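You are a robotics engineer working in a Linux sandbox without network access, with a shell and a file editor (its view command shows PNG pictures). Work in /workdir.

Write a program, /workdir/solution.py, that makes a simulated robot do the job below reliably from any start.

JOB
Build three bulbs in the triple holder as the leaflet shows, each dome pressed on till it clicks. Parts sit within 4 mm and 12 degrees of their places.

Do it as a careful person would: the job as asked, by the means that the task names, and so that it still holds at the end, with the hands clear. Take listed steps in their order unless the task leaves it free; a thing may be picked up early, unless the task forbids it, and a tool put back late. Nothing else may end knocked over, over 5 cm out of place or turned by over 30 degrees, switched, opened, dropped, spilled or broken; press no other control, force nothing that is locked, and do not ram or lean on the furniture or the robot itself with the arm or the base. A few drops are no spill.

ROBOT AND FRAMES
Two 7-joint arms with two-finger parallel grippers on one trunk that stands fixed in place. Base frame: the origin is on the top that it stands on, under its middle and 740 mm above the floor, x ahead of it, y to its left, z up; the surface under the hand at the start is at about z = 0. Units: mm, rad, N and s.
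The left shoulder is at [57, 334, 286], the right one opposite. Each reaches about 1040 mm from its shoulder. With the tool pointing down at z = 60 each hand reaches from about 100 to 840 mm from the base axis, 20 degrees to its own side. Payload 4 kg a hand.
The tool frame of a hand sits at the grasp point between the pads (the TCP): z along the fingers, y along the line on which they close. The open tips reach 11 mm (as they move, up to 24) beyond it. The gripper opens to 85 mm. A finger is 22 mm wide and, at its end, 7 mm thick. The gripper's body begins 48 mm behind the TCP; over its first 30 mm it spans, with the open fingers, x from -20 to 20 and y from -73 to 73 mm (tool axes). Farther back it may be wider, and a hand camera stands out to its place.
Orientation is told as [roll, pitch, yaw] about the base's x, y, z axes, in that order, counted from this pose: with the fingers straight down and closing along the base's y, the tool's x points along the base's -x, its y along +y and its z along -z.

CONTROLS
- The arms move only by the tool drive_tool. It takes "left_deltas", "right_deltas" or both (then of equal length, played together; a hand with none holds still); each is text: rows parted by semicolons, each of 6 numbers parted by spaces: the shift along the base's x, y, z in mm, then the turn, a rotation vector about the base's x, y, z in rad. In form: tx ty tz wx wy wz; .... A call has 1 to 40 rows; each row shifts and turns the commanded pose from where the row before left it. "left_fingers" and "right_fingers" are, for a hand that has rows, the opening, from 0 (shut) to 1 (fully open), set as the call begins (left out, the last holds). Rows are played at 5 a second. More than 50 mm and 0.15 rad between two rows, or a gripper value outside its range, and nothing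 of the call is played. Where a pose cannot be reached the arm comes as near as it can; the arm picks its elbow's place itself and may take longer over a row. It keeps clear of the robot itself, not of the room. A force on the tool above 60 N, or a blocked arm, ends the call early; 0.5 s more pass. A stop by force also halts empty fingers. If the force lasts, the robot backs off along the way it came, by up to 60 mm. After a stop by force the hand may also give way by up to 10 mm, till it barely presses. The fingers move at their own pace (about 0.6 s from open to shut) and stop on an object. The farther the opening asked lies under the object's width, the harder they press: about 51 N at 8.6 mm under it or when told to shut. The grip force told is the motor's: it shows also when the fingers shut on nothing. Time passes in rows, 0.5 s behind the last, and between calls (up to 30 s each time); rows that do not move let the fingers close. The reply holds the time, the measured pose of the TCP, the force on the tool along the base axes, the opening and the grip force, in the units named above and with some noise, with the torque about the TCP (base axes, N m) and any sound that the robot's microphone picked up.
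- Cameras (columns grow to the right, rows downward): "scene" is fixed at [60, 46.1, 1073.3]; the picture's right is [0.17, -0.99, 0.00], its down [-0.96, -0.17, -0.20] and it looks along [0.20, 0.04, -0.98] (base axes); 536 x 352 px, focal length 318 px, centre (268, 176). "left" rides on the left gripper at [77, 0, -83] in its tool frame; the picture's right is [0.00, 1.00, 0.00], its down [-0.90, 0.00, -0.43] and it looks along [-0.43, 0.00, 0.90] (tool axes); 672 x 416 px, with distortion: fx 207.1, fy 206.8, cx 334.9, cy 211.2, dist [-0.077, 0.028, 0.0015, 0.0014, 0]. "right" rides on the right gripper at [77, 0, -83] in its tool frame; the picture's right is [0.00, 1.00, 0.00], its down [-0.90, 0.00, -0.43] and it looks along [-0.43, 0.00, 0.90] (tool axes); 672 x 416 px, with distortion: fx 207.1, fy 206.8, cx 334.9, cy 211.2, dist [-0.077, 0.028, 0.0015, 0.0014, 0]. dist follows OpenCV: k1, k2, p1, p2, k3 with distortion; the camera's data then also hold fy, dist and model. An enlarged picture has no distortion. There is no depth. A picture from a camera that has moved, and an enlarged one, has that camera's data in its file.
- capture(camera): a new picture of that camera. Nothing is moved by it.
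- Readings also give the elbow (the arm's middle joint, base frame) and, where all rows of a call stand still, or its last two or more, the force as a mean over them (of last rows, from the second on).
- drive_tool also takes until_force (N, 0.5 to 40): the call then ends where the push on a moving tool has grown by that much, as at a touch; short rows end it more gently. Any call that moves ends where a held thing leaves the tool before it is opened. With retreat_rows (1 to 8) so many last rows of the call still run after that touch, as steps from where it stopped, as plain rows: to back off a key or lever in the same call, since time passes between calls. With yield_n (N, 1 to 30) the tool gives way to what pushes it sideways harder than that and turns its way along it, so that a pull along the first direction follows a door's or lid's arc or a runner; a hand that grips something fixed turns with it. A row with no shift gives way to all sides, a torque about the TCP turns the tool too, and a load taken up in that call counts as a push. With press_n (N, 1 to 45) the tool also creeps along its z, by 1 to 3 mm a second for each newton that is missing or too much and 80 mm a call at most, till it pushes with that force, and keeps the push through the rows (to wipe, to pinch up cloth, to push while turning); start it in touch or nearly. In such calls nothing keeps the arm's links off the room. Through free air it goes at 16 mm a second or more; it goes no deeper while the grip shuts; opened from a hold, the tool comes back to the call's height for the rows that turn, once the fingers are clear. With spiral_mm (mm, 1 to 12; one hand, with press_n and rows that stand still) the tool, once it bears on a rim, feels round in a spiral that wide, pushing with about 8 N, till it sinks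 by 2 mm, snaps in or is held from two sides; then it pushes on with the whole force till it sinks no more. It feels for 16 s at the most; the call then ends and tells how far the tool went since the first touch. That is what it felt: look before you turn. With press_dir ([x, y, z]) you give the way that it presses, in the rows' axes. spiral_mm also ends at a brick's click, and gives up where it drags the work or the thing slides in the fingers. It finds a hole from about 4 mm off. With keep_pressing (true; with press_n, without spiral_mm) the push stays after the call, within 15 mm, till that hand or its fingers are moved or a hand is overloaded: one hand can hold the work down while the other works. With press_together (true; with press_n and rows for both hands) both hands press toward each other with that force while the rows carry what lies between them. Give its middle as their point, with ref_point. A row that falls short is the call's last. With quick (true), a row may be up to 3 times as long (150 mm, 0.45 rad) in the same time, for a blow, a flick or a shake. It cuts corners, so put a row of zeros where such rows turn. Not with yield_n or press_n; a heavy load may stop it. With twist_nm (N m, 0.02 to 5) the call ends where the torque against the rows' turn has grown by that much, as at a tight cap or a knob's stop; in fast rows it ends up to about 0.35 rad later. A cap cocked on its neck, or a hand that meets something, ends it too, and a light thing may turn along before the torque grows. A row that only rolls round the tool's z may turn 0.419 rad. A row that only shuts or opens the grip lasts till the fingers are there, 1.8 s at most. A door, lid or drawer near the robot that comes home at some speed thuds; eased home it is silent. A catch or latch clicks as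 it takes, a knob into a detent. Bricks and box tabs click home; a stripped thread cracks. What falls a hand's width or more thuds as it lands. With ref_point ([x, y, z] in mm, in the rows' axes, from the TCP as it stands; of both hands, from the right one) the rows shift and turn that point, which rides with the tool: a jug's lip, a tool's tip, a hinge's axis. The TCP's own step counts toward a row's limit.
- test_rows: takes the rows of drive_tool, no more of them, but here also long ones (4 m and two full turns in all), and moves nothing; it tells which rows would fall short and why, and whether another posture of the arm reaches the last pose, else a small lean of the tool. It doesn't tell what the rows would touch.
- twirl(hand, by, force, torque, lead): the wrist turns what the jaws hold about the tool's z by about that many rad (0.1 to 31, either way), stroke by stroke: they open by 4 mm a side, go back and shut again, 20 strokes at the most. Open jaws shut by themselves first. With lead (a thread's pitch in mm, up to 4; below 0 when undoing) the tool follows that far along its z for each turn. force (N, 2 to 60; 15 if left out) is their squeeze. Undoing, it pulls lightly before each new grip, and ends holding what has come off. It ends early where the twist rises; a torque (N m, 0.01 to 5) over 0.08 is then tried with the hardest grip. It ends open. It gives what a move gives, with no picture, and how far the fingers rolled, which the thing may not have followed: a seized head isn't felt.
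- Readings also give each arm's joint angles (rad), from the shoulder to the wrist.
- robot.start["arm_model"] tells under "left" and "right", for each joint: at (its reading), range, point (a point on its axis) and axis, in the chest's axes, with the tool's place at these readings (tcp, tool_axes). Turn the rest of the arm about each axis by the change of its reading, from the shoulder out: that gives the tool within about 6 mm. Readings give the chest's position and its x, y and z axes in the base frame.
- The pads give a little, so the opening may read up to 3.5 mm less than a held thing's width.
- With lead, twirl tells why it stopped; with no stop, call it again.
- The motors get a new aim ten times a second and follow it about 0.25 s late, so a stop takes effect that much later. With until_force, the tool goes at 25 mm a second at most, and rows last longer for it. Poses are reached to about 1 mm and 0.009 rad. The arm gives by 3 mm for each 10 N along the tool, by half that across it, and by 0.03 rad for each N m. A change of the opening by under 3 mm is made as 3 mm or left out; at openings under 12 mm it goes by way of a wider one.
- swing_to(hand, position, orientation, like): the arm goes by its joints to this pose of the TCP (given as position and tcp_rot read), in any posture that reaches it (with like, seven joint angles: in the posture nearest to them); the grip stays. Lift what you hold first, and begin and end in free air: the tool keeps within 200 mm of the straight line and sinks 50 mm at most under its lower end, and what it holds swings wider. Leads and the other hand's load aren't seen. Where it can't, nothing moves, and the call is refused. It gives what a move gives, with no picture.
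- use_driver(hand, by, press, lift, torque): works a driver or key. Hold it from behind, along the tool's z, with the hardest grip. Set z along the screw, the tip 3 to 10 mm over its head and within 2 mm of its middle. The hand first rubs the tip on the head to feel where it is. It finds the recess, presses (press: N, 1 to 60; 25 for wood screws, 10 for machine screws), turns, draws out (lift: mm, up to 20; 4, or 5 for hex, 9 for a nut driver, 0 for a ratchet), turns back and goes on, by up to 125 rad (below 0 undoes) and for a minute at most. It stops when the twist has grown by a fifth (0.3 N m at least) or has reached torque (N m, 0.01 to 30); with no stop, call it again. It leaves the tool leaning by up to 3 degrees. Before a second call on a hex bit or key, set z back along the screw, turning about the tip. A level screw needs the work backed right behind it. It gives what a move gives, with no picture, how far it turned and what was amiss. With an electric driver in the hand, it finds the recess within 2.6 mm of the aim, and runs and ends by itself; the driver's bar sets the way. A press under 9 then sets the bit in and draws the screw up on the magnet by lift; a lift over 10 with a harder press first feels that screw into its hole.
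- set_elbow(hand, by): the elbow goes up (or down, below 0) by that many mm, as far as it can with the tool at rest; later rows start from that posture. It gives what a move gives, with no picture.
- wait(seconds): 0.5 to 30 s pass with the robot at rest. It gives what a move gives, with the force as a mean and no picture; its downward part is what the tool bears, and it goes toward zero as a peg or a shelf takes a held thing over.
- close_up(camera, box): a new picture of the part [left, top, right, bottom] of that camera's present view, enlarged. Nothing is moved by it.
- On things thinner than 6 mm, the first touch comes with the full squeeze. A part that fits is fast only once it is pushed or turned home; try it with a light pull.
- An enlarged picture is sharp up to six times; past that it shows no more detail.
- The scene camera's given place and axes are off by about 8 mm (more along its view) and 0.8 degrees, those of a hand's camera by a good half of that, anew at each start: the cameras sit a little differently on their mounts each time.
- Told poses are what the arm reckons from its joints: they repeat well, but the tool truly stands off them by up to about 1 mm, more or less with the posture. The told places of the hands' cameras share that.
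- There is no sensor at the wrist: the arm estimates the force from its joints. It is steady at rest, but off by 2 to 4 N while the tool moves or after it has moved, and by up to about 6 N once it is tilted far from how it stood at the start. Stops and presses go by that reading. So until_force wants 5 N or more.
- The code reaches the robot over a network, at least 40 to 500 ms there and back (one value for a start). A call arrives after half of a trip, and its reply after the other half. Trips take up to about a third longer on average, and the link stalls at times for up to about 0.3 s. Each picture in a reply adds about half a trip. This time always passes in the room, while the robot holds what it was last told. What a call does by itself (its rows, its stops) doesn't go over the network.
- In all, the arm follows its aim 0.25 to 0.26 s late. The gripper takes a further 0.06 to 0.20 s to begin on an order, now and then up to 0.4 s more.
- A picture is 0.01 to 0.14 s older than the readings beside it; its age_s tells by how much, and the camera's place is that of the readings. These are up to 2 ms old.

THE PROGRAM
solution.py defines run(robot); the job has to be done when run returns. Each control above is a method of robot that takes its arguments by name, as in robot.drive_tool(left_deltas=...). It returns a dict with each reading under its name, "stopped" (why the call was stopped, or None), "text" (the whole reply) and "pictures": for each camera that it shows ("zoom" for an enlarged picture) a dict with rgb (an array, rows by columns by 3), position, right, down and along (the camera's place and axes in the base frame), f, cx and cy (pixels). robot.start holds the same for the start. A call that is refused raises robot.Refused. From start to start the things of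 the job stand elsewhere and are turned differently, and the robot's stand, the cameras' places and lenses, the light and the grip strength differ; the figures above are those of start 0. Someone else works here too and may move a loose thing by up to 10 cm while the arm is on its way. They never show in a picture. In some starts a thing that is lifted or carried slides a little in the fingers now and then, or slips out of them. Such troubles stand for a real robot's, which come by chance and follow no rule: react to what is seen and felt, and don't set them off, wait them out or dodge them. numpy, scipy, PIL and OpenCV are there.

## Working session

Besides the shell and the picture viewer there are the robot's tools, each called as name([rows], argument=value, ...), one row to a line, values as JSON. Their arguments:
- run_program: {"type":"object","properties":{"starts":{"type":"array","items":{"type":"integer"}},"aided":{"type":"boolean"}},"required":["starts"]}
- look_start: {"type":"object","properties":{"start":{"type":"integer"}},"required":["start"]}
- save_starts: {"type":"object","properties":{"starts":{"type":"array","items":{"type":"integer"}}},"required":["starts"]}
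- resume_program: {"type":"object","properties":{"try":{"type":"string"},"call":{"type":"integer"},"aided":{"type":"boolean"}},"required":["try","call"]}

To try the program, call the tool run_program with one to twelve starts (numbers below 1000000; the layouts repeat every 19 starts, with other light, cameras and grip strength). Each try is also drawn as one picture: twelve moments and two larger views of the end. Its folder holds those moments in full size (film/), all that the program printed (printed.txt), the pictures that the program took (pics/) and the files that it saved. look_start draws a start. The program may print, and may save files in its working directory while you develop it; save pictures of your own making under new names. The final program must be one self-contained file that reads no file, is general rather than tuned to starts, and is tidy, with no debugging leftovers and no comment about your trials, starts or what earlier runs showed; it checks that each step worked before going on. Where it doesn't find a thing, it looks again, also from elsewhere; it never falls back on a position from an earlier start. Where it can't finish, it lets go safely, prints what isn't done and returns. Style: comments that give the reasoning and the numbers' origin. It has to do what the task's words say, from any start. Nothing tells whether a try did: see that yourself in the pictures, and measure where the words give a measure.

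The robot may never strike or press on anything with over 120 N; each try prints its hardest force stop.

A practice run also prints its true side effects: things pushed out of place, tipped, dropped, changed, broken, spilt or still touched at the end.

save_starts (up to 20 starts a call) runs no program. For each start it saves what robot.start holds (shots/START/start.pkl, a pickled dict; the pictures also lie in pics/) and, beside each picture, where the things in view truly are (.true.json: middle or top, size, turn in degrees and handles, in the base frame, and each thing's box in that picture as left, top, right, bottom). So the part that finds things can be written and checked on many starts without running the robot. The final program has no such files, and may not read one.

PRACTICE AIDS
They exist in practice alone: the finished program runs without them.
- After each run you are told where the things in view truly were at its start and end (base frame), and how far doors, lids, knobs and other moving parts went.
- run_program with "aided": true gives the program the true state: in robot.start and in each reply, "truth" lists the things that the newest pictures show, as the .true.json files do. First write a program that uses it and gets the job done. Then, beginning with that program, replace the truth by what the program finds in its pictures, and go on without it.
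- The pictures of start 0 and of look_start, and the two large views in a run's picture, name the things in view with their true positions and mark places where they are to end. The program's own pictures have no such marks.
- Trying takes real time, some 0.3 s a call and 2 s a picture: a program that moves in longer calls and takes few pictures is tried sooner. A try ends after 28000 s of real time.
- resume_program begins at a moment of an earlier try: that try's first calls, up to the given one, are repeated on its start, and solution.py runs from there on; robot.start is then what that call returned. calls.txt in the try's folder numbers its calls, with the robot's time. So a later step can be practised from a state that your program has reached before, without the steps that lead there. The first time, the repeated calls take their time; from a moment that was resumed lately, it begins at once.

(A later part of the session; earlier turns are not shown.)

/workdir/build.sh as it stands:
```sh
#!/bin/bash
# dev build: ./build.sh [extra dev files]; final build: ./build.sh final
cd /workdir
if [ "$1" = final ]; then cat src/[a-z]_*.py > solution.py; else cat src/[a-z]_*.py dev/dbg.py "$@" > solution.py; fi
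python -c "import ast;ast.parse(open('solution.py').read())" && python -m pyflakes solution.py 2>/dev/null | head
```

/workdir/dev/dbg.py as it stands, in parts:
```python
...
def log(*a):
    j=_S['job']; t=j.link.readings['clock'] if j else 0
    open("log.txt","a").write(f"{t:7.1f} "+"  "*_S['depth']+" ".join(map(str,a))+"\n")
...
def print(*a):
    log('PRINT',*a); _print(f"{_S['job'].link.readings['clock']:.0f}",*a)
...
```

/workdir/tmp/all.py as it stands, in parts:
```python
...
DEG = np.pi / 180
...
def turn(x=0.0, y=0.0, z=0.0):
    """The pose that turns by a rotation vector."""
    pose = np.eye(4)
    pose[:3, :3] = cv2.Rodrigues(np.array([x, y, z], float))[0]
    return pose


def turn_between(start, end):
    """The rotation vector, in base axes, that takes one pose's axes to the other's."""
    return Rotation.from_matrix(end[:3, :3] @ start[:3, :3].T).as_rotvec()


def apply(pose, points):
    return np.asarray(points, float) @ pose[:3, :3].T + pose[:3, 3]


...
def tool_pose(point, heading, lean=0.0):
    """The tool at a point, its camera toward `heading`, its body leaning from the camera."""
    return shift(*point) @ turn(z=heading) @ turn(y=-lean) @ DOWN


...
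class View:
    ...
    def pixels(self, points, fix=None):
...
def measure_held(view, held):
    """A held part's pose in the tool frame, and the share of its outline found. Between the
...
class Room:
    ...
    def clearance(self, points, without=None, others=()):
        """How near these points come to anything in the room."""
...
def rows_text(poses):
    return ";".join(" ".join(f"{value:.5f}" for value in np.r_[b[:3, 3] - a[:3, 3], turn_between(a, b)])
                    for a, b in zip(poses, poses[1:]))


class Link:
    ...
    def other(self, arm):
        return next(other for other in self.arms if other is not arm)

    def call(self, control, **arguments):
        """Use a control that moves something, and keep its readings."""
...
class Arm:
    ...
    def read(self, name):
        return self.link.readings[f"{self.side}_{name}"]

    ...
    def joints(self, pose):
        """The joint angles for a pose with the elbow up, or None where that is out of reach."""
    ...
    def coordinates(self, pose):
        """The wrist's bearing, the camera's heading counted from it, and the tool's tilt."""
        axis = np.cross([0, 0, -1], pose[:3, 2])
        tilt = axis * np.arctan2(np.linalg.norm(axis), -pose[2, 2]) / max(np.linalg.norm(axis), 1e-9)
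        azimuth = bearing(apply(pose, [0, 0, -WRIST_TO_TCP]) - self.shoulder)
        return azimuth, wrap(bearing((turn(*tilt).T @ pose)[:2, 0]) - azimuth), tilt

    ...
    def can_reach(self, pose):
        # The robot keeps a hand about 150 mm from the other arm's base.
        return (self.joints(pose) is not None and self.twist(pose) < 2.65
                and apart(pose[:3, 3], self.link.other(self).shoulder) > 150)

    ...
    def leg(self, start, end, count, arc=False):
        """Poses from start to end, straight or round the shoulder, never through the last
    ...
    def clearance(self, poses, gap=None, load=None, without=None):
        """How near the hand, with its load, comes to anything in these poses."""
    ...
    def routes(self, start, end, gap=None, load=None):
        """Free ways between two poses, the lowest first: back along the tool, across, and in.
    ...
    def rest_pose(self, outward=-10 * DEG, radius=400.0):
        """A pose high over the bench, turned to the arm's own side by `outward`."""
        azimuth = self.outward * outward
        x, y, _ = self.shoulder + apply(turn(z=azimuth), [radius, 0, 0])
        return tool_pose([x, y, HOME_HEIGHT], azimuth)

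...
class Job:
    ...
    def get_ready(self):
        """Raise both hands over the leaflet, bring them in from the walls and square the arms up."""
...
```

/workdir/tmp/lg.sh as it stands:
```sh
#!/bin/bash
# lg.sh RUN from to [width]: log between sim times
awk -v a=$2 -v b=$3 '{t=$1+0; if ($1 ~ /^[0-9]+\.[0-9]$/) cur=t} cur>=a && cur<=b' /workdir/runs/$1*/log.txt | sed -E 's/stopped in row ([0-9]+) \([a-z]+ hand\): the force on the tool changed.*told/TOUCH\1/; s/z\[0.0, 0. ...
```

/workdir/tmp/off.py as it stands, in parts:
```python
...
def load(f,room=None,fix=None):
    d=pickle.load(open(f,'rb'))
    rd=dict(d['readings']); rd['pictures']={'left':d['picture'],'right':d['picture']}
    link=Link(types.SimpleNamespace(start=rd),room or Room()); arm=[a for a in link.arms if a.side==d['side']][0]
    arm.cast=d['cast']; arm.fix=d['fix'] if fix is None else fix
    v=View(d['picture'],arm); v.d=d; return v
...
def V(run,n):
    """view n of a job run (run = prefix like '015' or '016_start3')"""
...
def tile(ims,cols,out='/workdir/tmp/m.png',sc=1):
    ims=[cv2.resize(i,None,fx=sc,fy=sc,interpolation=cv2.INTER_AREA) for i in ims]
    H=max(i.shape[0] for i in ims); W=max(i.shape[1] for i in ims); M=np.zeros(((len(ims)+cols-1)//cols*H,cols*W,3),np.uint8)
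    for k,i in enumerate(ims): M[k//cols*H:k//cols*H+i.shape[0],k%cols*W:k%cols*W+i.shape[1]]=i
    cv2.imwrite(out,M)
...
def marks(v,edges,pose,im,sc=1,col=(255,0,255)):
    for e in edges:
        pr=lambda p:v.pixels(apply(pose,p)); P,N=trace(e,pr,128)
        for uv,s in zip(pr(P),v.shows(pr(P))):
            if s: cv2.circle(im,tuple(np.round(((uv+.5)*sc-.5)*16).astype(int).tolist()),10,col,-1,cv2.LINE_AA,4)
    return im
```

View /workdir/tmp/m.png

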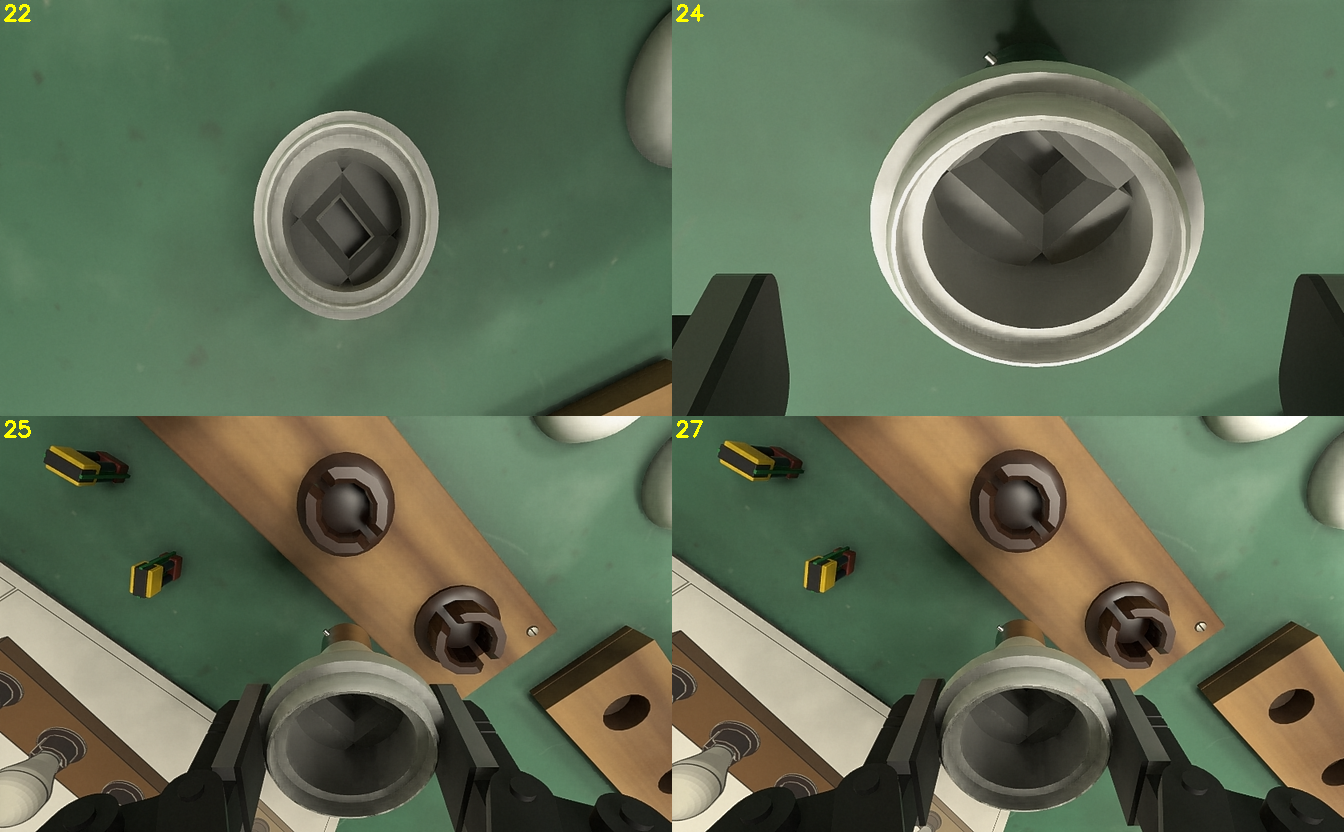

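```bash
cd /workdir && cat > tmp/t6.py <<'E'
exec(open('/workdir/tmp/off.py').read())
ims=[]
for run,n in [('018_start36',25),('018_start36',27),('018_start36',35),('018_start36',20)]:
    v=V(run,n); h=v.arm.held
    if h is None: print('no held',n); continue
    pose,share=measure_held(v,h); print(n,pose[:3,3],pose[:3,2],share,v.arm.gap)
    sc=4
    im=cv2.resize(v.picture['rgb'],None,fx=sc,fy=sc,interpolation=cv2.INTER_CUBIC)[...,::-1].copy()
    W=v.tool@pose
    marks(v,h.kind.marks,W,im,sc)
    for sx in (1,-1):
        for r in (11,13.5):
            uv=v.pixels(apply(W,[[sx*r,0,6]]))[0]; cv2.circle(im,tuple(np.round((uv+.5)*sc-.5).astype(int).tolist()),3,(0,0,255),-1)
    c=v.pixels(apply(W,[0,0,45]))*sc; x,y=c.astype(int)
    ims.append(im[max(y-330,0):y+520,x-420:x+420])
tile(ims,2,sc=0.9)
E
python tmp/t6.py; grep -n "measure_held" -A1 runs/01[78]*/log.txt | grep -A1 "<housing" | grep -o "P\[.*" 
```

```text
25 [-0.92  0.46 65.9 ] [ 0.01 -0.   -1.  ] 0.9407407407407408 52.1
27 [-1.42 -0.59 65.69] [ 0.01 -0.   -1.  ] 0.9621212121212122 52.1
35 [ 0.52 -1.11 68.06] [ 0.  0. -1.] 0.9626865671641791 53.5
20 [-1.15 -0.1  68.23] [ 0.01 -0.   -1.  ] 0.9776119402985075 52.1
P[-0.17  1.27 67.59]h-119.9z[0.003, -0.005, -1.0], 0.97)  cpu0.0
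P[-0.25  0.92 67.66]h-119.9z[0.001, 0.0, -1.0], 0.98)  cpu0.0
P[-1.    0.52 68.67]h-149.8z[0.001, -0.002, -1.0], 0.97)  cpu0.0
P[-1.1   0.35 68.59]h-120.3z[0.006, 0.004, -1.0], 0.95)  cpu0.0
P[ 0.3   0.92 67.87]h-165.1z[0.002, -0.002, -1.0], 0.92)  cpu0.0
P[-0.82 -0.55 69.13]h-105.0z[0.005, -0.004, -1.0], 0.86)  cpu0.0
P[ 0.39 -0.07 68.66]h-164.8z[0.007, -0.002, -1.0], 0.98)  cpu0.0
P[-1.02  0.46 67.89]h45.1z[0.002, 0.0, -1.0], 0.77)  cpu0.0
P[ 0.51 -0.59 67.55]h-30.0z[0.004, 0.002, -1.0], 0.93)  cpu0.0
P[-0.76 -0.41 67.97]h-75.1z[0.005, 0.003, -1.0], 0.87)  cpu0.0
P[-0.34 -0.01 68.28]h-89.8z[0.009, -0.005, -1.0], 0.91)  cpu0.0
P[-0.39 -0.1  68.66]h-90.2z[-0.0, 0.0, -1.0], 0.87)  cpu0.0
P[-0.31 -0.03 68.77]h165.0z[0.004, 0.004, -1.0], 0.98)  cpu0.0
P[-0.32  0.32 68.33]h135.0z[0.006, 0.004, -1.0], 0.95)  cpu0.0
P[-1.76  0.69 68.01]h29.9z[0.005, -0.0, -1.0], 0.95)  cpu0.0
P[-1.15 -0.1  68.23]h165.3z[0.009, -0.002, -1.0], 0.98)  cpu0.0
P[-0.92  0.46 65.9 ]h-45.0z[0.012, -0.002, -1.0], 0.94)  cpu0.5
P[-1.6  -0.22 65.77]h-45.0z[0.012, -0.002, -1.0], 0.93)  cpu0.0
P[-1.42 -0.59 65.69]h-45.0z[0.014, -0.002, -1.0], 0.96)  cpu0.0
P[ 0.52 -1.11 68.06]h-150.0z[0.005, 0.004, -1.0], 0.96)  cpu0.0
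```

View /workdir/tmp/m.png

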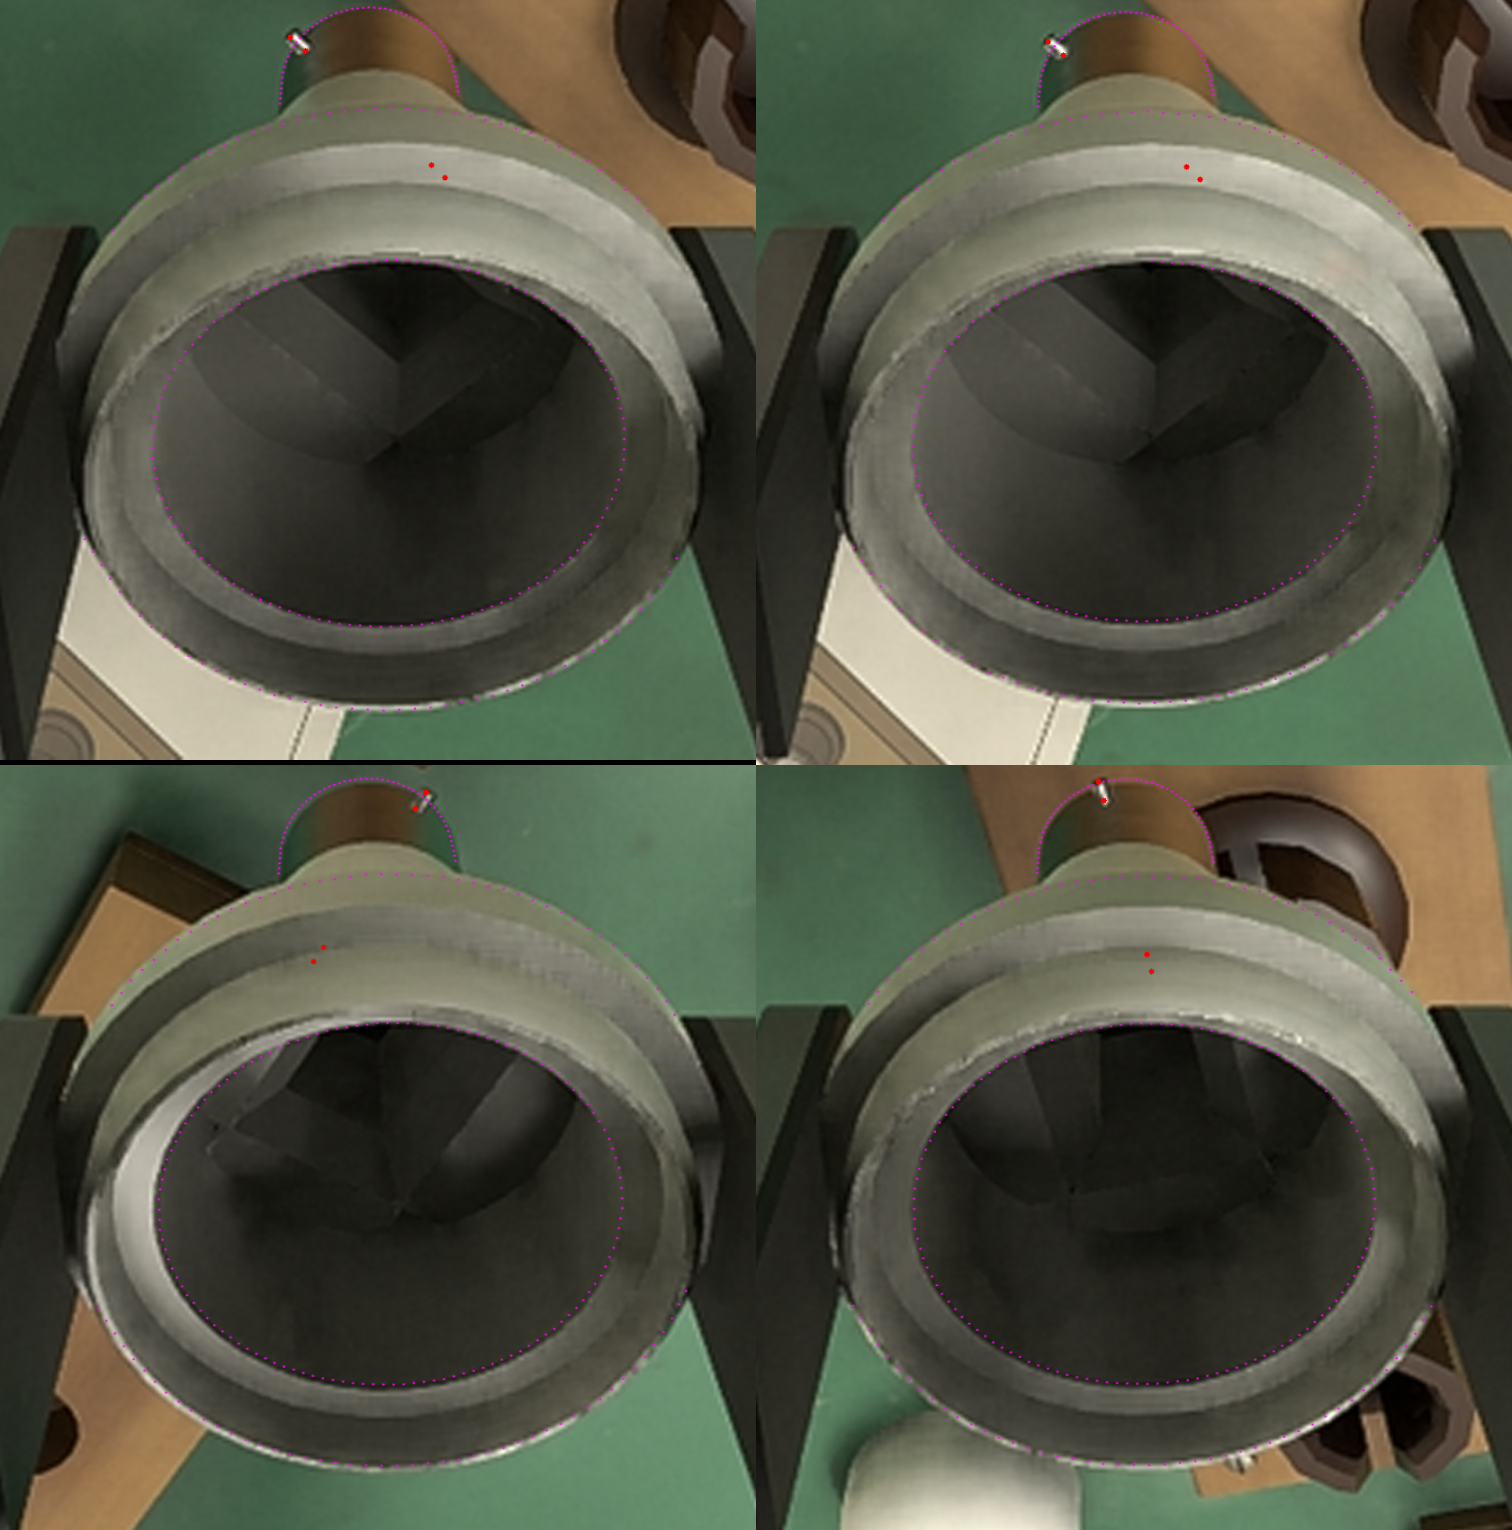

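```bash
cd /workdir && grep -n "fetch <diode plate \[  *[12][0-9]\.[0-9] -22" runs/018_start36/log.txt | head -3; tmp/lg.sh 018_start36 0 9999 170 | awk '/fetch <diode plate \[ +[12][0-9]\.[0-9] -22/{f=1} f' | grep -v "^                    <" | head -50
```

```text
687:  550.9 fetch <diode plate [  20.4 -220.6    1. ] yaw 0 zz 1.00 s1.00 t1.74 o1> 0
  550.9 fetch <diode plate [  20.4 -220.6    1. ] yaw 0 zz 1.00 s1.00 t1.74 o1> 0
  556.7   . drive l 13  [364.9, 40.2, 224.6] F [-0.4, 0.8, 1.5] g 13.7 q3 0.131 ez 681   
  559.7   . drive l 12  [421.3, 384.0, 318.1] F [2.0, 2.1, -0.6] g 13.7 q3 0.489 ez 702   
  563.1   . drive l 10  [216.3, 597.4, 410.4] F [0.6, 2.0, 0.5] g 13.7 q3 0.841 ez 706   
  567.0   . drive r 15  [-143.2, -456.5, 270.2] F [-0.5, -1.0, -0.6] g 24.8 q3 1.19 ez 598   
  569.7   . set_e r 1 {'by': 108.38} [-143.0, -456.7, 270.2] F [0.3, 0.1, 0.1] g 24.8 q3 1.414 ez 703   
  572.9   . drive r 12  [-34.0, -188.9, 129.8] F [-0.7, -0.9, -1.0] g 24.8 q3 2.426 ez 658   
  574.1   . drive r 3  [-2.3, -208.1, 64.6] F [-0.4, -0.2, 0.9] g 24.8 q3 2.553 ez 623   
  574.1   take <diode plate [  20.4 -220.6    1. ] yaw 0 zz 1.00 s1.00 t1.74 o1> Pick(right h150 l-30 w12.0)
  574.1     V65 right f 1232
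  576.7     . drive r 9 {'until_force': 12} [15.9, -218.6, 32.0] F [0.4, 0.1, 1.6] g 24.8 q3 2.676 ez 598   
  578.4     . drive r 3 {'fingers': 0.0} [15.9, -218.6, 32.0] F [0.3, 0.0, 1.9] g 12.4 q3 2.676 ez 598   
  579.6     . drive r 3  [16.5, -218.3, 57.2] F [-0.7, -1.1, 0.2] g 12.4 q3 2.592 ez 621   
  579.6   -> (right, None)  cpu1.3
  579.6 set_down right
  582.7   . drive r 4  [-39.6, -186.4, 170.6] F [-0.4, -1.4, -0.6] g 12.4 q3 2.361 ez 676   
  586.5   . drive r 12  [368.2, -185.5, 169.0] F [-1.4, -1.5, 0.0] g 12.4 q3 2.738 ez 694   
  590.1   . drive r 11  [412.4, 188.8, 169.6] F [-1.4, -0.4, -0.1] g 12.4 q3 2.604 ez 524   
  592.4   . drive r 5  [472.4, 153.5, 44.2] F [-0.5, -0.9, -0.4] g 12.4 q3 2.616 ez 473   
  595.5   . drive r 11 {'until_force': 6} [473.1, 154.3, 32.1] F [0.4, -0.3, 0.7] g 12.4 q3 2.621 ez 465 stopped in row 11 (right hand): the force on the tool changed by 
  596.9   . drive r 3 {'fingers': 0.3} [473.5, 153.3, 32.3] F [0.0, 0.0, 0.6] g 26.0 q3 2.616 ez 465   
  598.7   . drive r 5  [456.5, 164.3, 67.3] F [-0.3, -1.2, -1.6] g 26.0 q3 2.592 ez 482   
  598.7 next_pair diode plate
  598.7   -> (<diode plate [360. 150.   1.] yaw 150 zz 1.00 s1.00 t0.00 o1>, 2)
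  598.7 inspect <diode plate [360. 150.   1.] yaw 150 zz 1.00 s1.00 t0.00 o1>
  598.7   face [360.0, 150.0, 1.0] 215.00
  598.7     test failed right P[ 453.92 -260.54  410.  ]h10.0z[0.0, 0.0, -1.0]
  598.7     test failed right P[ 453.92 -260.54  410.  ]h10.0z[0.0, 0.0, -1.0]
  598.7     test failed right P[ 453.92 -260.54  410.  ]h10.0z[0.0, 0.0, -1.0]
  598.7     test failed right P[ 453.92 -260.54  410.  ]h10.0z[0.0, 0.0, -1.0]
  598.7     !! no free way for the right arm
  598.7   !! no free way for the right arm
  598.7 PRINT Trying again: no free way for the right arm.
  598.7 recover
  601.1   . drive r 5  [439.1, 173.3, 102.2] F [0.4, 0.2, -0.9] g 26.0 q3 2.571 ez 497   
  601.1   face [456.5, 164.3, 0.0] 300
  601.1     test failed right P[ 453.92 -260.54  410.  ]h10.0z[0.0, 0.0, -1.0]
  601.1     test failed right P[ 453.92 -260.54  410.  ]h10.0z[0.0, 0.0, -1.0]
  601.1     test failed right P[ 453.92 -260.54  410.  ]h10.0z[0.0, 0.0, -1.0]
  601.1     test failed right P[ 453.92 -260.54  410.  ]h10.0z[0.0, 0.0, -1.0]
  601.1     !! no free way for the right arm
  601.1   !! no free way for the right arm
  601.1 PRINT Trying again: no free way for the right arm.
  601.1 recover
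  603.4   . drive r 5  [422.2, 183.4, 136.8] F [0.3, -0.9, -1.1] g 26.0 q3 2.55 ez 509   
  603.4   face [439.1, 173.3, 0.0] 300
  603.4     test failed right P[ 453.92 -260.54  410.  ]h10.0z[0.0, 0.0, -1.0]
  603.4     test failed right P[ 453.92 -260.54  410.  ]h10.0z[0.0, 0.0, -1.0]
  603.4     test failed right P[ 453.92 -260.54  410.  ]h10.0z[0.0, 0.0, -1.0]
  603.4     test failed right P[ 453.92 -260.54  410.  ]h10.0z[0.0, 0.0, -1.0]
```

```bash
cd /workdir && tmp/lg.sh 018_start27 0 9999 170 | awk '/PRINT/{f=1} f' | grep -v "^                    <" | head -70; cat runs/018_start27/printed.txt | head -30
```

```text
  476.6 PRINT Trying again: a diode plate is not in its place.
  476.6 recover
  476.6   face [223.1, -265.2, 0.0] 300
  479.3     . drive r 7  [289.7, -409.7, 291.1] F [-0.1, 0.8, -0.5] g 20.1 q3 0.173 ez 703   
  481.6     . drive r 8  [214.3, -598.4, 410.3] F [0.2, 0.9, -0.4] g 20.1 q3 0.574 ez 707   
  485.2     . drive l 10  [434.7, 427.1, 346.3] F [0.7, -0.7, 0.2] g 14.1 q3 1.169 ez 688   
  488.2     . drive l 11  [458.5, 89.7, 280.7] F [-0.2, -0.7, -0.5] g 14.1 q3 0.871 ez 657   
  492.2     . drive l 13  [186.0, -199.2, 217.7] F [0.4, -1.1, -0.2] g 14.1 q3 0.616 ez 612   
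  492.2     -> left
  492.2   V63 left f 207
  492.2   note_parts (V63)
  492.2     -> None 
  492.2 next_pair diode plate
  492.2   search diode plate
  492.2     face [560.0, -350.0, 0.0] 360.00 (right)
  496.9       . drive l 13  [459.0, 87.8, 280.8] F [-1.2, -1.3, -0.6] g 14.1 q3 0.878 ez 656   
  499.8       . drive l 11  [435.5, 428.7, 346.5] F [0.2, -0.8, -0.8] g 14.1 q3 1.187 ez 687   
  503.2       . drive l 10  [216.0, 597.7, 409.1] F [0.3, -1.6, 0.0] g 14.1 q3 1.25 ez 702   
  506.7       . drive r 13  [318.5, -490.5, 427.1] F [-0.2, -0.8, -0.8] g 20.1 q3 0.246 ez 706   
  506.7       -> right
  506.7     V64 right f 207
  506.7     note_parts (V64)
  506.7       -> None 
 cpu0.4
  506.7     face [320.0, -600.0, 0.0] 360.00 (right)
  510.8       . drive r 13  [281.7, -533.0, 277.0] F [0.1, 0.0, -0.8] g 20.1 q3 0.375 ez 706   
  510.8       -> right
  510.8     V65 right f 207
  510.8     note_parts (V65)
  510.8       -> None 
 cpu0.1
  510.8     face [320.0, -330.0, 0.0] 360.00 (right)
  513.9       . drive r 9  [242.7, -329.8, 277.8] F [-0.2, -0.5, -0.9] g 20.1 q3 -0.012 ez 691   
  513.9       -> right
  513.9     V66 right f 207
  513.9     note_parts (V66)
  513.9       -> None 
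  513.9     face [100.0, -200.0, 0.0] 360.00 (right)
  517.2       . drive r 9  [32.9, -161.0, 276.8] F [0.6, -0.9, -1.0] g 20.1 q3 -0.735 ez 607   
  520.3       . set_e r 1 {'by': 79.61} [33.8, -161.1, 277.0] F [0.0, -1.0, 0.1] g 20.1 q3 -0.321 ez 684   
  520.3       -> right
  520.3     V67 right f 207
  520.3     note_parts (V67)
  520.3       -> None 
  520.3     face [320.0, -20.0, 0.0] 360.00 (right)
  520.3       !! no camera can be brought over the place
  520.3     note_parts ()
  520.3       -> None 
 cpu0.0
  520.3     face [100.0, 200.0, 0.0] 360.00 (left)
  520.3       !! no free way for the right arm
  520.3     note_parts ()
  520.3       -> None 
 cpu0.0
  520.3     face [320.0, 280.0, 0.0] 360.00 (left)
  520.3       !! no free way for the right arm
  520.3     note_parts ()
  520.3       -> None 
 cpu0.0
  520.3     face [560.0, 300.0, 0.0] 360.00 (left)
  520.3       !! no free way for the right arm
  520.3     note_parts ()
  520.3       -> None 
 cpu0.0
  520.3     face [200.0, 520.0, 0.0] 360.00 (left)
  520.3       !! no free way for the right arm
  520.3     note_parts ()
  520.3       -> None 
 cpu0.0
  520.3   -> (<diode plate [ 137.7 -248.1    1. ] yaw 0 zz 1.00 s0.59 t0.37 o1>, 0)  cpu1.9
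477 Trying again: a diode plate is not in its place.
520 Trying again: no free way for the right arm.
520 Trying again: no free way for the right arm.
520 Trying again: no free way for the right arm.
520 Trying again: no free way for the right arm.
520 Trying again: no free way for the right arm.
520 Trying again: no free way for the right arm.
520 Trying again: no free way for the right arm.
520 Trying again: no free way for the right arm.
520 Trying again: no free way for the right arm.
520 Trying again: no free way for the right arm.
520 Trying again: no free way for the right arm.
520 Trying again: no free way for the right arm.
520 Trying again: no free way for the right arm.
520 Stopped: no free way for the right arm.
520 The right hand stays where it is: no free way for the right arm.
filled [2, 3, 2] views 68 calls 219 cpu 34 wall 444
```

```bash
cd /workdir && cat > tmp/t7.py <<'E'
exec(open('/workdir/tmp/off.py').read())
v=V('018_start27',67); arm=v.arm; arm.link.other(arm).parked=True
print(arm.pose, arm.clearance([arm.pose]), arm.can_reach(arm.pose), arm.joints(arm.pose), arm.read('joint angles'), np.degrees(arm.coordinates(arm.pose)[:2]))
for o in (60,45,30,15,0,-15):
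    end=arm.rest_pose(o*DEG,310); print(o,arm.clearance([end]),len(list(itertools.islice(arm.routes(arm.pose,end),4))))
end=arm.rest_pose(60*DEG,310)
for arc in (False,True):
    for p in arm.leg(arm.pose,end,20,arc): print(arc,p[:3,3],arm.can_reach(p),round(arm.clearance([p]),1))
E
python tmp/t7.py; grep -h "swing" runs/018*/log.txt; grep -B1 -h "swing" runs/018_start27/log.txt; cat dev/kin.py | head -70; python - <<'E'
import pickle
d=pickle.load(open('/workdir/shots/0/start.pkl','rb')); print(d['arm_model']['right'])
E
```

```text
[[   0.87   -0.5    -0.     33.8 ]
 [  -0.5    -0.87    0.   -161.1 ]
 [  -0.     -0.     -1.    277.  ]
 [   0.      0.      0.      1.  ]] 55.33574230831884 False None [1.23, -0.326, -0.321, 2.196, -0.106, 1.255, -2.028] [  98.85 -128.97]
60 75.46548283324239 0
45 136.28722984029218 0
30 209.43078061834694 0
15 265.8950508338652 0
0 258.0 0
-15 265.8950508338652 0
False [  33.8 -161.1  277. ] False 55.3
False [  42.86 -182.97  283.65] False 36.9
False [  51.92 -204.84  290.3 ] False 19.0
False [  60.98 -226.71  296.95] False 5.2
False [  70.04 -248.57  303.6 ] False -6.0
False [  79.1  -270.44  310.25] False -14.7
False [  88.16 -292.31  316.9 ] False -27.3
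False [  97.22 -314.18  323.55] False -34.0
False [ 106.28 -336.05  330.2 ] False -22.5
False [ 115.34 -357.92  336.85] False -1.7
False [ 124.4  -379.78  343.5 ] False 19.7
False [ 133.46 -401.65  350.15] False 41.7
False [ 142.52 -423.52  356.8 ] False 64.0
False [ 151.58 -445.39  363.45] False 86.3
False [ 160.64 -467.26  370.1 ] True 109.1
False [ 169.7  -489.13  376.75] True 132.6
False [ 178.76 -510.99  383.4 ] True 156.4
False [ 187.82 -532.86  390.05] True 143.8
False [ 196.88 -554.73  396.7 ] True 120.9
False [ 205.94 -576.6   403.35] True 98.2
False [ 215.   -598.47  410.  ] True 75.5
True [  33.8 -161.1  277. ] False 55.3
True [  57.28 -152.15  283.65] True 58.5
True [  82.73 -146.58  290.3 ] True 63.7
True [ 109.65 -144.76  296.95] True 70.9
True [ 137.48 -146.99  303.6 ] True 79.8
True [ 165.59 -153.48  310.25] True 95.0
True [ 193.32 -164.34  316.9 ] True 104.8
True [ 220.   -179.59  323.55] True 112.5
True [ 244.92 -199.12  330.2 ] True 127.5
True [ 267.4  -222.72  336.85] True 135.5
True [ 286.8  -250.09  343.5 ] True 144.4
True [ 302.47 -280.81  350.15] True 161.6
True [ 313.89 -314.35  356.8 ] True 170.8
True [ 320.55 -350.11  363.45] True 180.7
True [ 322.06 -387.4   370.1 ] True 195.3
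True [ 318.14 -425.47  376.75] True 204.4
True [ 308.6 -463.5  383.4] True 213.9
True [ 293.39 -500.67  390.05] True 175.9
True [ 272.57 -536.12  396.7 ] True 139.5
True [ 246.33 -569.    403.35] True 105.8
True [ 215.   -598.47  410.  ] True 75.5
   16.3 . swing l 1  [454.3, 260.8, 409.9] F [-0.3, -1.7, -1.1] g 85.2 q3 0.012 ez 697   
   25.7 . swing r 1  [454.1, -260.7, 409.9] F [-0.1, 0.0, -0.4] g 85.2 q3 0.024 ez 698   
   16.0 . swing l 1  [453.8, 260.7, 409.9] F [-0.6, -1.5, -0.6] g 85.0 q3 -0.031 ez 698   
   25.6 . swing r 1  [454.0, -260.9, 410.6] F [1.0, -0.6, 0.7] g 85.0 q3 0.003 ez 697   
  316.1     . swing l 1  [454.6, 260.4, 409.9] F [-2.4, 0.0, 0.4] g 66.8 q3 0.021 ez 697   
   13.1 . swing l 1  [454.3, 260.8, 410.3] F [0.4, 1.8, 1.4] g 85.3 q3 -0.01 ez 697   
   22.0 . swing r 1  [453.7, -260.9, 410.0] F [-0.4, 1.1, -1.1] g 85.3 q3 -0.014 ez 697   
    6.7 . drive l 6  [453.8, 260.3, 409.8] F [-1.7, 0.4, -0.6] g 85.2 q3 1.03 ez 689   
   16.3 . swing l 1  [454.3, 260.8, 409.9] F [-0.3, -1.7, -1.1] g 85.2 q3 0.012 ez 697   
   25.7 . swing r 1  [454.1, -260.7, 409.9] F [-0.1, 0.0, -0.4] g 85.2 q3 0.024 ez 698   

SH={'left':np.array([60,330,285.6]),'right':np.array([60,-330,285.6])}
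L1,L2,L3=420.8,314.4,309.5
def wrap(a): return (a+np.pi)%(2*np.pi)-np.pi
def Rz(a): return Rot.from_rotvec([0,0,a]).as_matrix()
def Ry(a): return Rot.from_rotvec([0,a,0]).as_matrix()
def ik(h,p,R,sw=0.):
    w=np.array(p)-L3*R[:,2]-SH[h]; d=np.linalg.norm(w)
    c=(d*d-L1*L1-L2*L2)/(2*L1*L2)
    if abs(c)>1: return None
    q4=np.arccos(c); u=w/d
    up=np.array([0,0,1.])-u[2]*u; up/=np.linalg.norm(up)
    side=np.cross(up,u)
    al=np.arccos((d*d+L1*L1-L2*L2)/(2*L1*d))
    n=np.cos(sw)*up+np.sin(sw)*side
    e=np.cos(al)*u+np.sin(al)*n
    y=np.cross(n,u); x=np.cross(y,e)
    A=np.c_[x,y,e]
    a1,a2,a3=Rot.from_matrix(A).as_euler('ZYZ')
    B=(A@Ry(q4)).T@R@Rz(np.pi)
    a5,a6,a7=Rot.from_matrix(B).as_euler('ZYZ')
    s=1 if h=='left' else -1
    return np.array([-s*a1,a2,s*a3,q4,s*a5,a6,s*a7])
def swing(b,h,p,R,sw=0.,tag=''):
    q=ik(h,p,R,sw)
    rpy=Rot.from_matrix(R@R0.T).as_euler('xyz')
    try:
        b.r=b.robot.swing_to(hand=h,position=[float(v) for v in p],orientation=[float(v) for v in rpy],like=[float(v) for v in q])
    except b.robot.Refused as e:
        print('REFUSED',tag,p,e); return False
    b.cmd[h]=(np.array(p,float),R); b.brief(h,'swing'+tag); print('   want',q.round(2),'got',b.r[h+'_joint angles'],b.r[h+'_elbow'], extra(b.r))
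    return True
def extra(r): return [l for l in r['text'].split('\n') if not l.startswith(('left_','right_','chest','clock'))]
def polar(b,h,p,rel,tag=''):
    """rel: yaw counted from camera-outward"""
    p0,Q=b.cmd[h]; S=SH[h]; p=np.array(p,float)
    def pol(p): return np.array([np.hypot(*(p-S)[:2]),np.arctan2(p[1]-S[1],p[0]-S[0]),p[2]])
    a,c=pol(p0),pol(p)
    y0=Rot.from_matrix(Q@R0.T).as_euler('xyz')[2]; r0=wrap(y0-a[1]-np.pi)
    L=np.hypot(np.hypot(c[0]-a[0],c[2]-a[2]),max(a[0],c[0])*(c[1]-a[1]))
    n=int(max(np.ceil(L/40),np.ceil(abs(rel-r0+c[1]-a[1])/0.13),1))
    rows=[];pp,QQ=p0,Q
    for k in range(1,n+1):
        t=k/n; m=a+(c-a)*t
        pn=np.array([S[0]+m[0]*np.cos(m[1]),S[1]+m[0]*np.sin(m[1]),m[2]]); Qn=rot(m[1]+np.pi+r0+(rel-r0)*t)
        rows.append(' '.join(f'{v:.5f}' for v in list(pn-pp)+list(Rot.from_matrix(Qn@QQ.T).as_rotvec()))); pp,QQ=pn,Qn
    for k in range(0,n,40):
        b.r=b.robot.drive_tool(**{h+'_deltas':';'.join(rows[k:k+40])})
    b.cmd[h]=(pp,QQ)
    m,M=b.pose(h)
    if np.linalg.norm(m-pp)>4 or Rot.from_matrix(M@QQ.T).magnitude()>0.03: b.cmd[h]=(m,M)
    b.brief(h,f'polar{tag} {p}'); print('   planar',ik(h,pp,QQ).round(2),'got',b.r[h+'_joint angles'],b.r[h+'_elbow'],extra(b.r))
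CAM=np.array([77.,0,-83])
def view(b,h,X,off,height,yaw,half,name,hover=None):
    """camera at X+off, at that height; half = half extent in mm"""
    R=rot(yaw); C=np.array([X[0]+off[0],X[1]+off[1],height]); p=C-R@CAM
    az=np.arctan2(p[1]-SH[h][1],p[0]-SH[h][0]); rel=wrap(yaw-az-np.pi)
    if hover:
        q=b.cmd[h][0]
        if q[2]<hover: b.move(h,(q[0],q[1],hover))
        polar(b,h,(p[0],p[1],max(hover,p[2])),rel)
    polar(b,h,p,rel)
    b.move(h)
    d=np.linalg.norm(C-X)
    b.zoom(h,X,max(35,half*207/d*1.15),name)
{'at': [-0.33057, 0.51871, -0.94667, 1.43902, 0.42062, 1.39783, 2.51572], 'range': [[-3.05433, 3.05433], [-2.19911, 2.19911], [-3.05433, 3.05433], [0.03491, 2.53073], [-3.05433, 3.05433], [-2.04204, 2.04204], [-3.05433, 3.05433]], 'point': [[60.0, -330.0, -128.3], [58.3, -335.1, 0.0], [154.8, -375.0, 182.7], [250.4, -403.8, 368.0], [413.8, -278.7, 334.5], [498.3, -217.5, 316.2], [498.1, -217.4, 148.7]], 'axis': [[0.0, 0.0, 1.0], [0.3245, 0.9459, 0.0], [-0.4689, 0.1609, -0.8685], [-0.477, 0.7814, 0.4023], [-0.7985, -0.5765, 0.173], [-0.5853, 0.8108, 0.0001], [0.0008, 0.0004, 1.0]], 'slides': [False, False, False, False, False, False, False], 'tcp': [498.0, -217.5, 6.7], 'tool_axes': [[-1.0, 0.0005, 0.0008], [0.0005, 1.0, -0.0004], [-0.0008, -0.0004, -1.0]]}
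```

```bash
cd /workdir && cat > dev/p20.py <<'E'


def run(robot):
    job=Job(robot); job.get_ready()
    L,R=job.arms
    def sw(arm,pose):
        t=job.link.readings['clock']; w=time.time()
        angles = Rotation.from_matrix(pose[:3, :3] @ np.diag([-1, 1, -1])).as_euler("xyz")
        q=arm.joints(pose)
        try:
            r=job.link.call("swing_to", hand=arm.side, position=pose[:3, 3].tolist(), orientation=angles.tolist(), like=q.tolist())
        except Trouble as e:
            log('REF',e); return
        log('dt',round(r['clock']-t,1),'wall',round(time.time()-w,1),'err',(arm.pose[:3,3]-pose[:3,3]).round(1),turn_between(arm.pose,pose).round(3),'want',q.round(2),'got',arm.read('joint angles'))
        log([l for l in r['text'].split('\n') if not l.startswith(('left_','right_','chest','clock'))])
    def pol(az,r,z,tw=0,lean=0):
        x,y,_=R.shoulder+apply(turn(z=az*DEG),[r,0,0]); return tool_pose([x,y,z],(az+tw)*DEG,lean*DEG)
    sw(L,L.rest_pose(60*DEG,310))
    for a in [(10,400,400),(10,380,400),(10,300,380),(30,250,330),(60,250,330),(90,220,300),(60,220,300,90),(0,220,300,90),(0,300,330,-90),(40,300,330,0,-30),(10,400,410)]:
        log('goal',a); sw(R,pol(*a))
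    # what test_rows says
    for a in [(100,200,100),(130,200,200),(90,330,200),(0,100,200)]:
        p=pol(*a); r=robot.test_rows(right_deltas=rows_text(R.leg(R.pose,p,6,True))); log(a,r['text'],[k for k in r])
E
./build.sh dev/p20.py
```

```text
(no output)
```

run_program(starts=[0])

```text
start 0: the program ran to its end; ended at 61 s after 22 calls; force stops 0; side effects: none; picture: runs/019_start0/film.png
truly, at the start (base frame, mm): bulb housing middle [440.0, 64.0, 35.0], turned 79.0 degrees; lamp driver middle [440.0, -289.0, 19.0], turned -134.0 degrees; diode plate middle [450.0, -43.0, 8.0], turned -94.0 degrees; bulb housing middle [138.0, 12.0, 35.0], turned -98.0 degrees; lamp driver middle [467.0, -334.0, 19.0], turned -51.0 degrees; diode plate middle [367.0, -245.0, 8.0], turned -12.0 degrees; bulb housing middle [521.0, 177.0, 35.0], turned -133.0 degrees; diode plate middle [438.0, -236.0, 8.0], turned 152.0 degrees; bulb dome middle [406.0, -130.0, 16.0], turned 134.0 degrees; bulb dome middle [428.0, 140.0, 16.0], turned -179.0 degrees; bulb dome middle [439.0, 335.0, 16.0], turned 93.0 degrees; leaflet middle [601.0, -101.0, 133.0], turned -91.0 degrees; housing board middle [260.0, 220.0, 11.0], turned -90.0 degrees; driver board block middle [250.0, -350.0, 9.0], turned -90.0 degrees
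truly, at the end (base frame, mm): bulb housing middle [440.0, 64.0, 35.0], turned 79.0 degrees; lamp driver middle [440.0, -289.0, 19.0], turned -134.0 degrees; diode plate middle [450.0, -43.0, 8.0], turned -94.0 degrees; bulb housing middle [138.0, 12.0, 35.0], turned -98.0 degrees; lamp driver middle [467.0, -334.0, 19.0], turned -51.0 degrees; diode plate middle [367.0, -245.0, 8.0], turned -12.0 degrees; bulb housing middle [521.0, 177.0, 35.0], turned -133.0 degrees; lamp driver middle [185.0, -191.0, 19.0], turned 170.0 degrees; diode plate middle [438.0, -236.0, 8.0], turned 152.0 degrees; bulb dome middle [406.0, -130.0, 16.0], turned 134.0 degrees; bulb dome middle [428.0, 140.0, 16.0], turned -179.0 degrees; bulb dome middle [439.0, 335.0, 16.0], turned 93.0 degrees; leaflet middle [601.0, -101.0, 133.0], turned -91.0 degrees
```

```bash
cd /workdir && cut -c1-420 runs/019_start0/log.txt | grep -v "\. swing"
```

```text
    0.0 V0 left f 207
    0.0 V1 right f 207
    1.5 . drive r 4  [497.8, -217.6, 410.6] F [-0.5, 0.6, -1.4] g 85.2 q3 -0.956 ez 662   
    2.7 . drive r 2  [453.5, -259.9, 409.8] F [-0.9, 1.7, -0.2] g 85.2 q3 -1.005 ez 684   
    3.9 . drive l 3  [471.1, 271.1, 410.0] F [-0.3, 0.5, 0.1] g 85.2 q3 -1.162 ez 670   
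    4.7 . drive l 1  [453.5, 260.8, 409.6] F [0.0, 0.7, 0.7] g 85.2 q3 -1.182 ez 676   
   25.4 dt 3.9 wall 2.6 err [-0.3 -0.4  0.3] [ 0.  0. -0.] want [-1.05 -0.01  0.    1.54  0.    1.61  0.  ] got [-0.749, -0.019, 0.298, 1.548, 0.005, 1.613, -0.002]
   25.4 []
   25.4 goal (10, 400, 400)
   26.3 dt 0.9 wall 0.6 err [ 0.2 -0.2  0.1] [0. 0. 0.] want [ 0.17  0.21  0.    1.33 -0.    1.61  0.  ] got [0.145, 0.208, -0.035, 1.325, 0.009, 1.609, -0.007]
   26.3 []
   26.3 goal (10, 380, 400)
   27.3 dt 1.0 wall 0.6 err [-0.  -0.1  0.1] [0. 0. 0.] want [ 0.17  0.16  0.    1.39 -0.    1.6   0.  ] got [0.141, 0.157, -0.037, 1.389, 0.007, 1.593, -0.005]
   27.3 []
   27.3 goal (10, 300, 380)
   28.8 dt 1.5 wall 1.1 err [-0.3 -0.2  0. ] [0. 0. 0.] want [ 0.17 -0.03  0.    1.66 -0.    1.52  0.  ] got [0.129, -0.033, -0.042, 1.658, 0.0, 1.515, 0.003]
   28.8 []
   28.8 goal (30, 250, 330)
   30.4 dt 1.6 wall 1.0 err [-0.1  0.3 -0.4] [ 0.  0. -0.] want [ 0.52 -0.14  0.    1.91 -0.    1.37  0.  ] got [0.499, -0.138, -0.023, 1.911, 0.002, 1.367, 0.005]
   30.4 []
   30.4 goal (60, 250, 330)
   32.5 dt 2.1 wall 1.4 err [-0.4  0.4 -0.2] [0. 0. 0.] want [ 1.05 -0.14  0.    1.91 -0.    1.37  0.  ] got [0.998, -0.136, -0.042, 1.909, -0.003, 1.368, 0.007]
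   32.5 []
   32.5 goal (90, 220, 300)
   34.7 dt 2.2 wall 1.4 err [-0.1  0.1 -0.2] [ 0.  0. -0.] want [ 1.57 -0.2   0.    2.05 -0.    1.28  0.  ] got [1.553, -0.194, -0.01, 2.053, -0.002, 1.285, 0.009]
   34.7 []
   34.7 goal (60, 220, 300, 90)
   40.0 dt 5.3 wall 3.3 err [ 0.2  0.4 -0.3] [-0. -0.  0.] want [ 1.05 -0.2   0.    2.05 -0.    1.28  1.57] got [1.042, -0.195, 0.003, 2.054, -0.002, 1.281, 1.576]
   40.0 []
   40.0 goal (0, 220, 300, 90)
   43.4 dt 3.4 wall 2.1 err [ 0.   0.  -0.2] [-0. -0. -0.] want [ 0.   -0.2   0.    2.05 -0.    1.28  1.57] got [0.021, -0.194, 0.023, 2.053, 0.003, 1.283, 1.576]
   43.4 []
   43.4 goal (0, 300, 330, -90)
   53.2 dt 9.8 wall 5.1 err [-0.1  0.2 -0.4] [ 0.  0. -0.] want [ 0.   -0.02  0.    1.8  -0.    1.36 -1.57] got [-0.141, -0.012, -0.134, 1.799, -0.002, 1.356, -1.559]
   53.2 []
   53.2 goal (40, 300, 330, 0, -30)
   58.5 dt 5.3 wall 3.1 err [ 0.1  0.1 -0.1] [-0. -0. -0.] want [ 0.7   0.37  0.    1.46 -0.    1.84  0.  ] got [0.696, 0.367, 0.002, 1.464, 0.0, 1.834, 0.007]
   58.5 []
   58.5 goal (10, 400, 410)
   60.8 dt 2.3 wall 1.4 err [ 0.4 -0.2  0.6] [-0.   -0.01 -0.  ] want [ 0.17  0.21  0.    1.29 -0.    1.64  0.  ] got [0.185, 0.209, 0.021, 1.288, -0.007, 1.648, 0.012]
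   60.8 []
   60.8 (100, 200, 100) every row is in reach ['stopped', 'text', 'every row is in reach', 'pictures']
   60.8 (130, 200, 200) every row is in reach ['stopped', 'text', 'every row is in reach', 'pictures']
   60.8 (90, 330, 200) every row is in reach ['stopped', 'text', 'every row is in reach', 'pictures']
   60.8 (0, 100, 200) right hand would fall short: row 6 (row 6: the arm would meet the robot's body; short by 8.0 mm and 0.0 rad; no clear posture reaches the last pose from here; it does with the tool turned by [-0.192, 0.192, 0.0] rad about the base axes) ['stopped', 'text', 'right hand would fall short', 'pictures']
```

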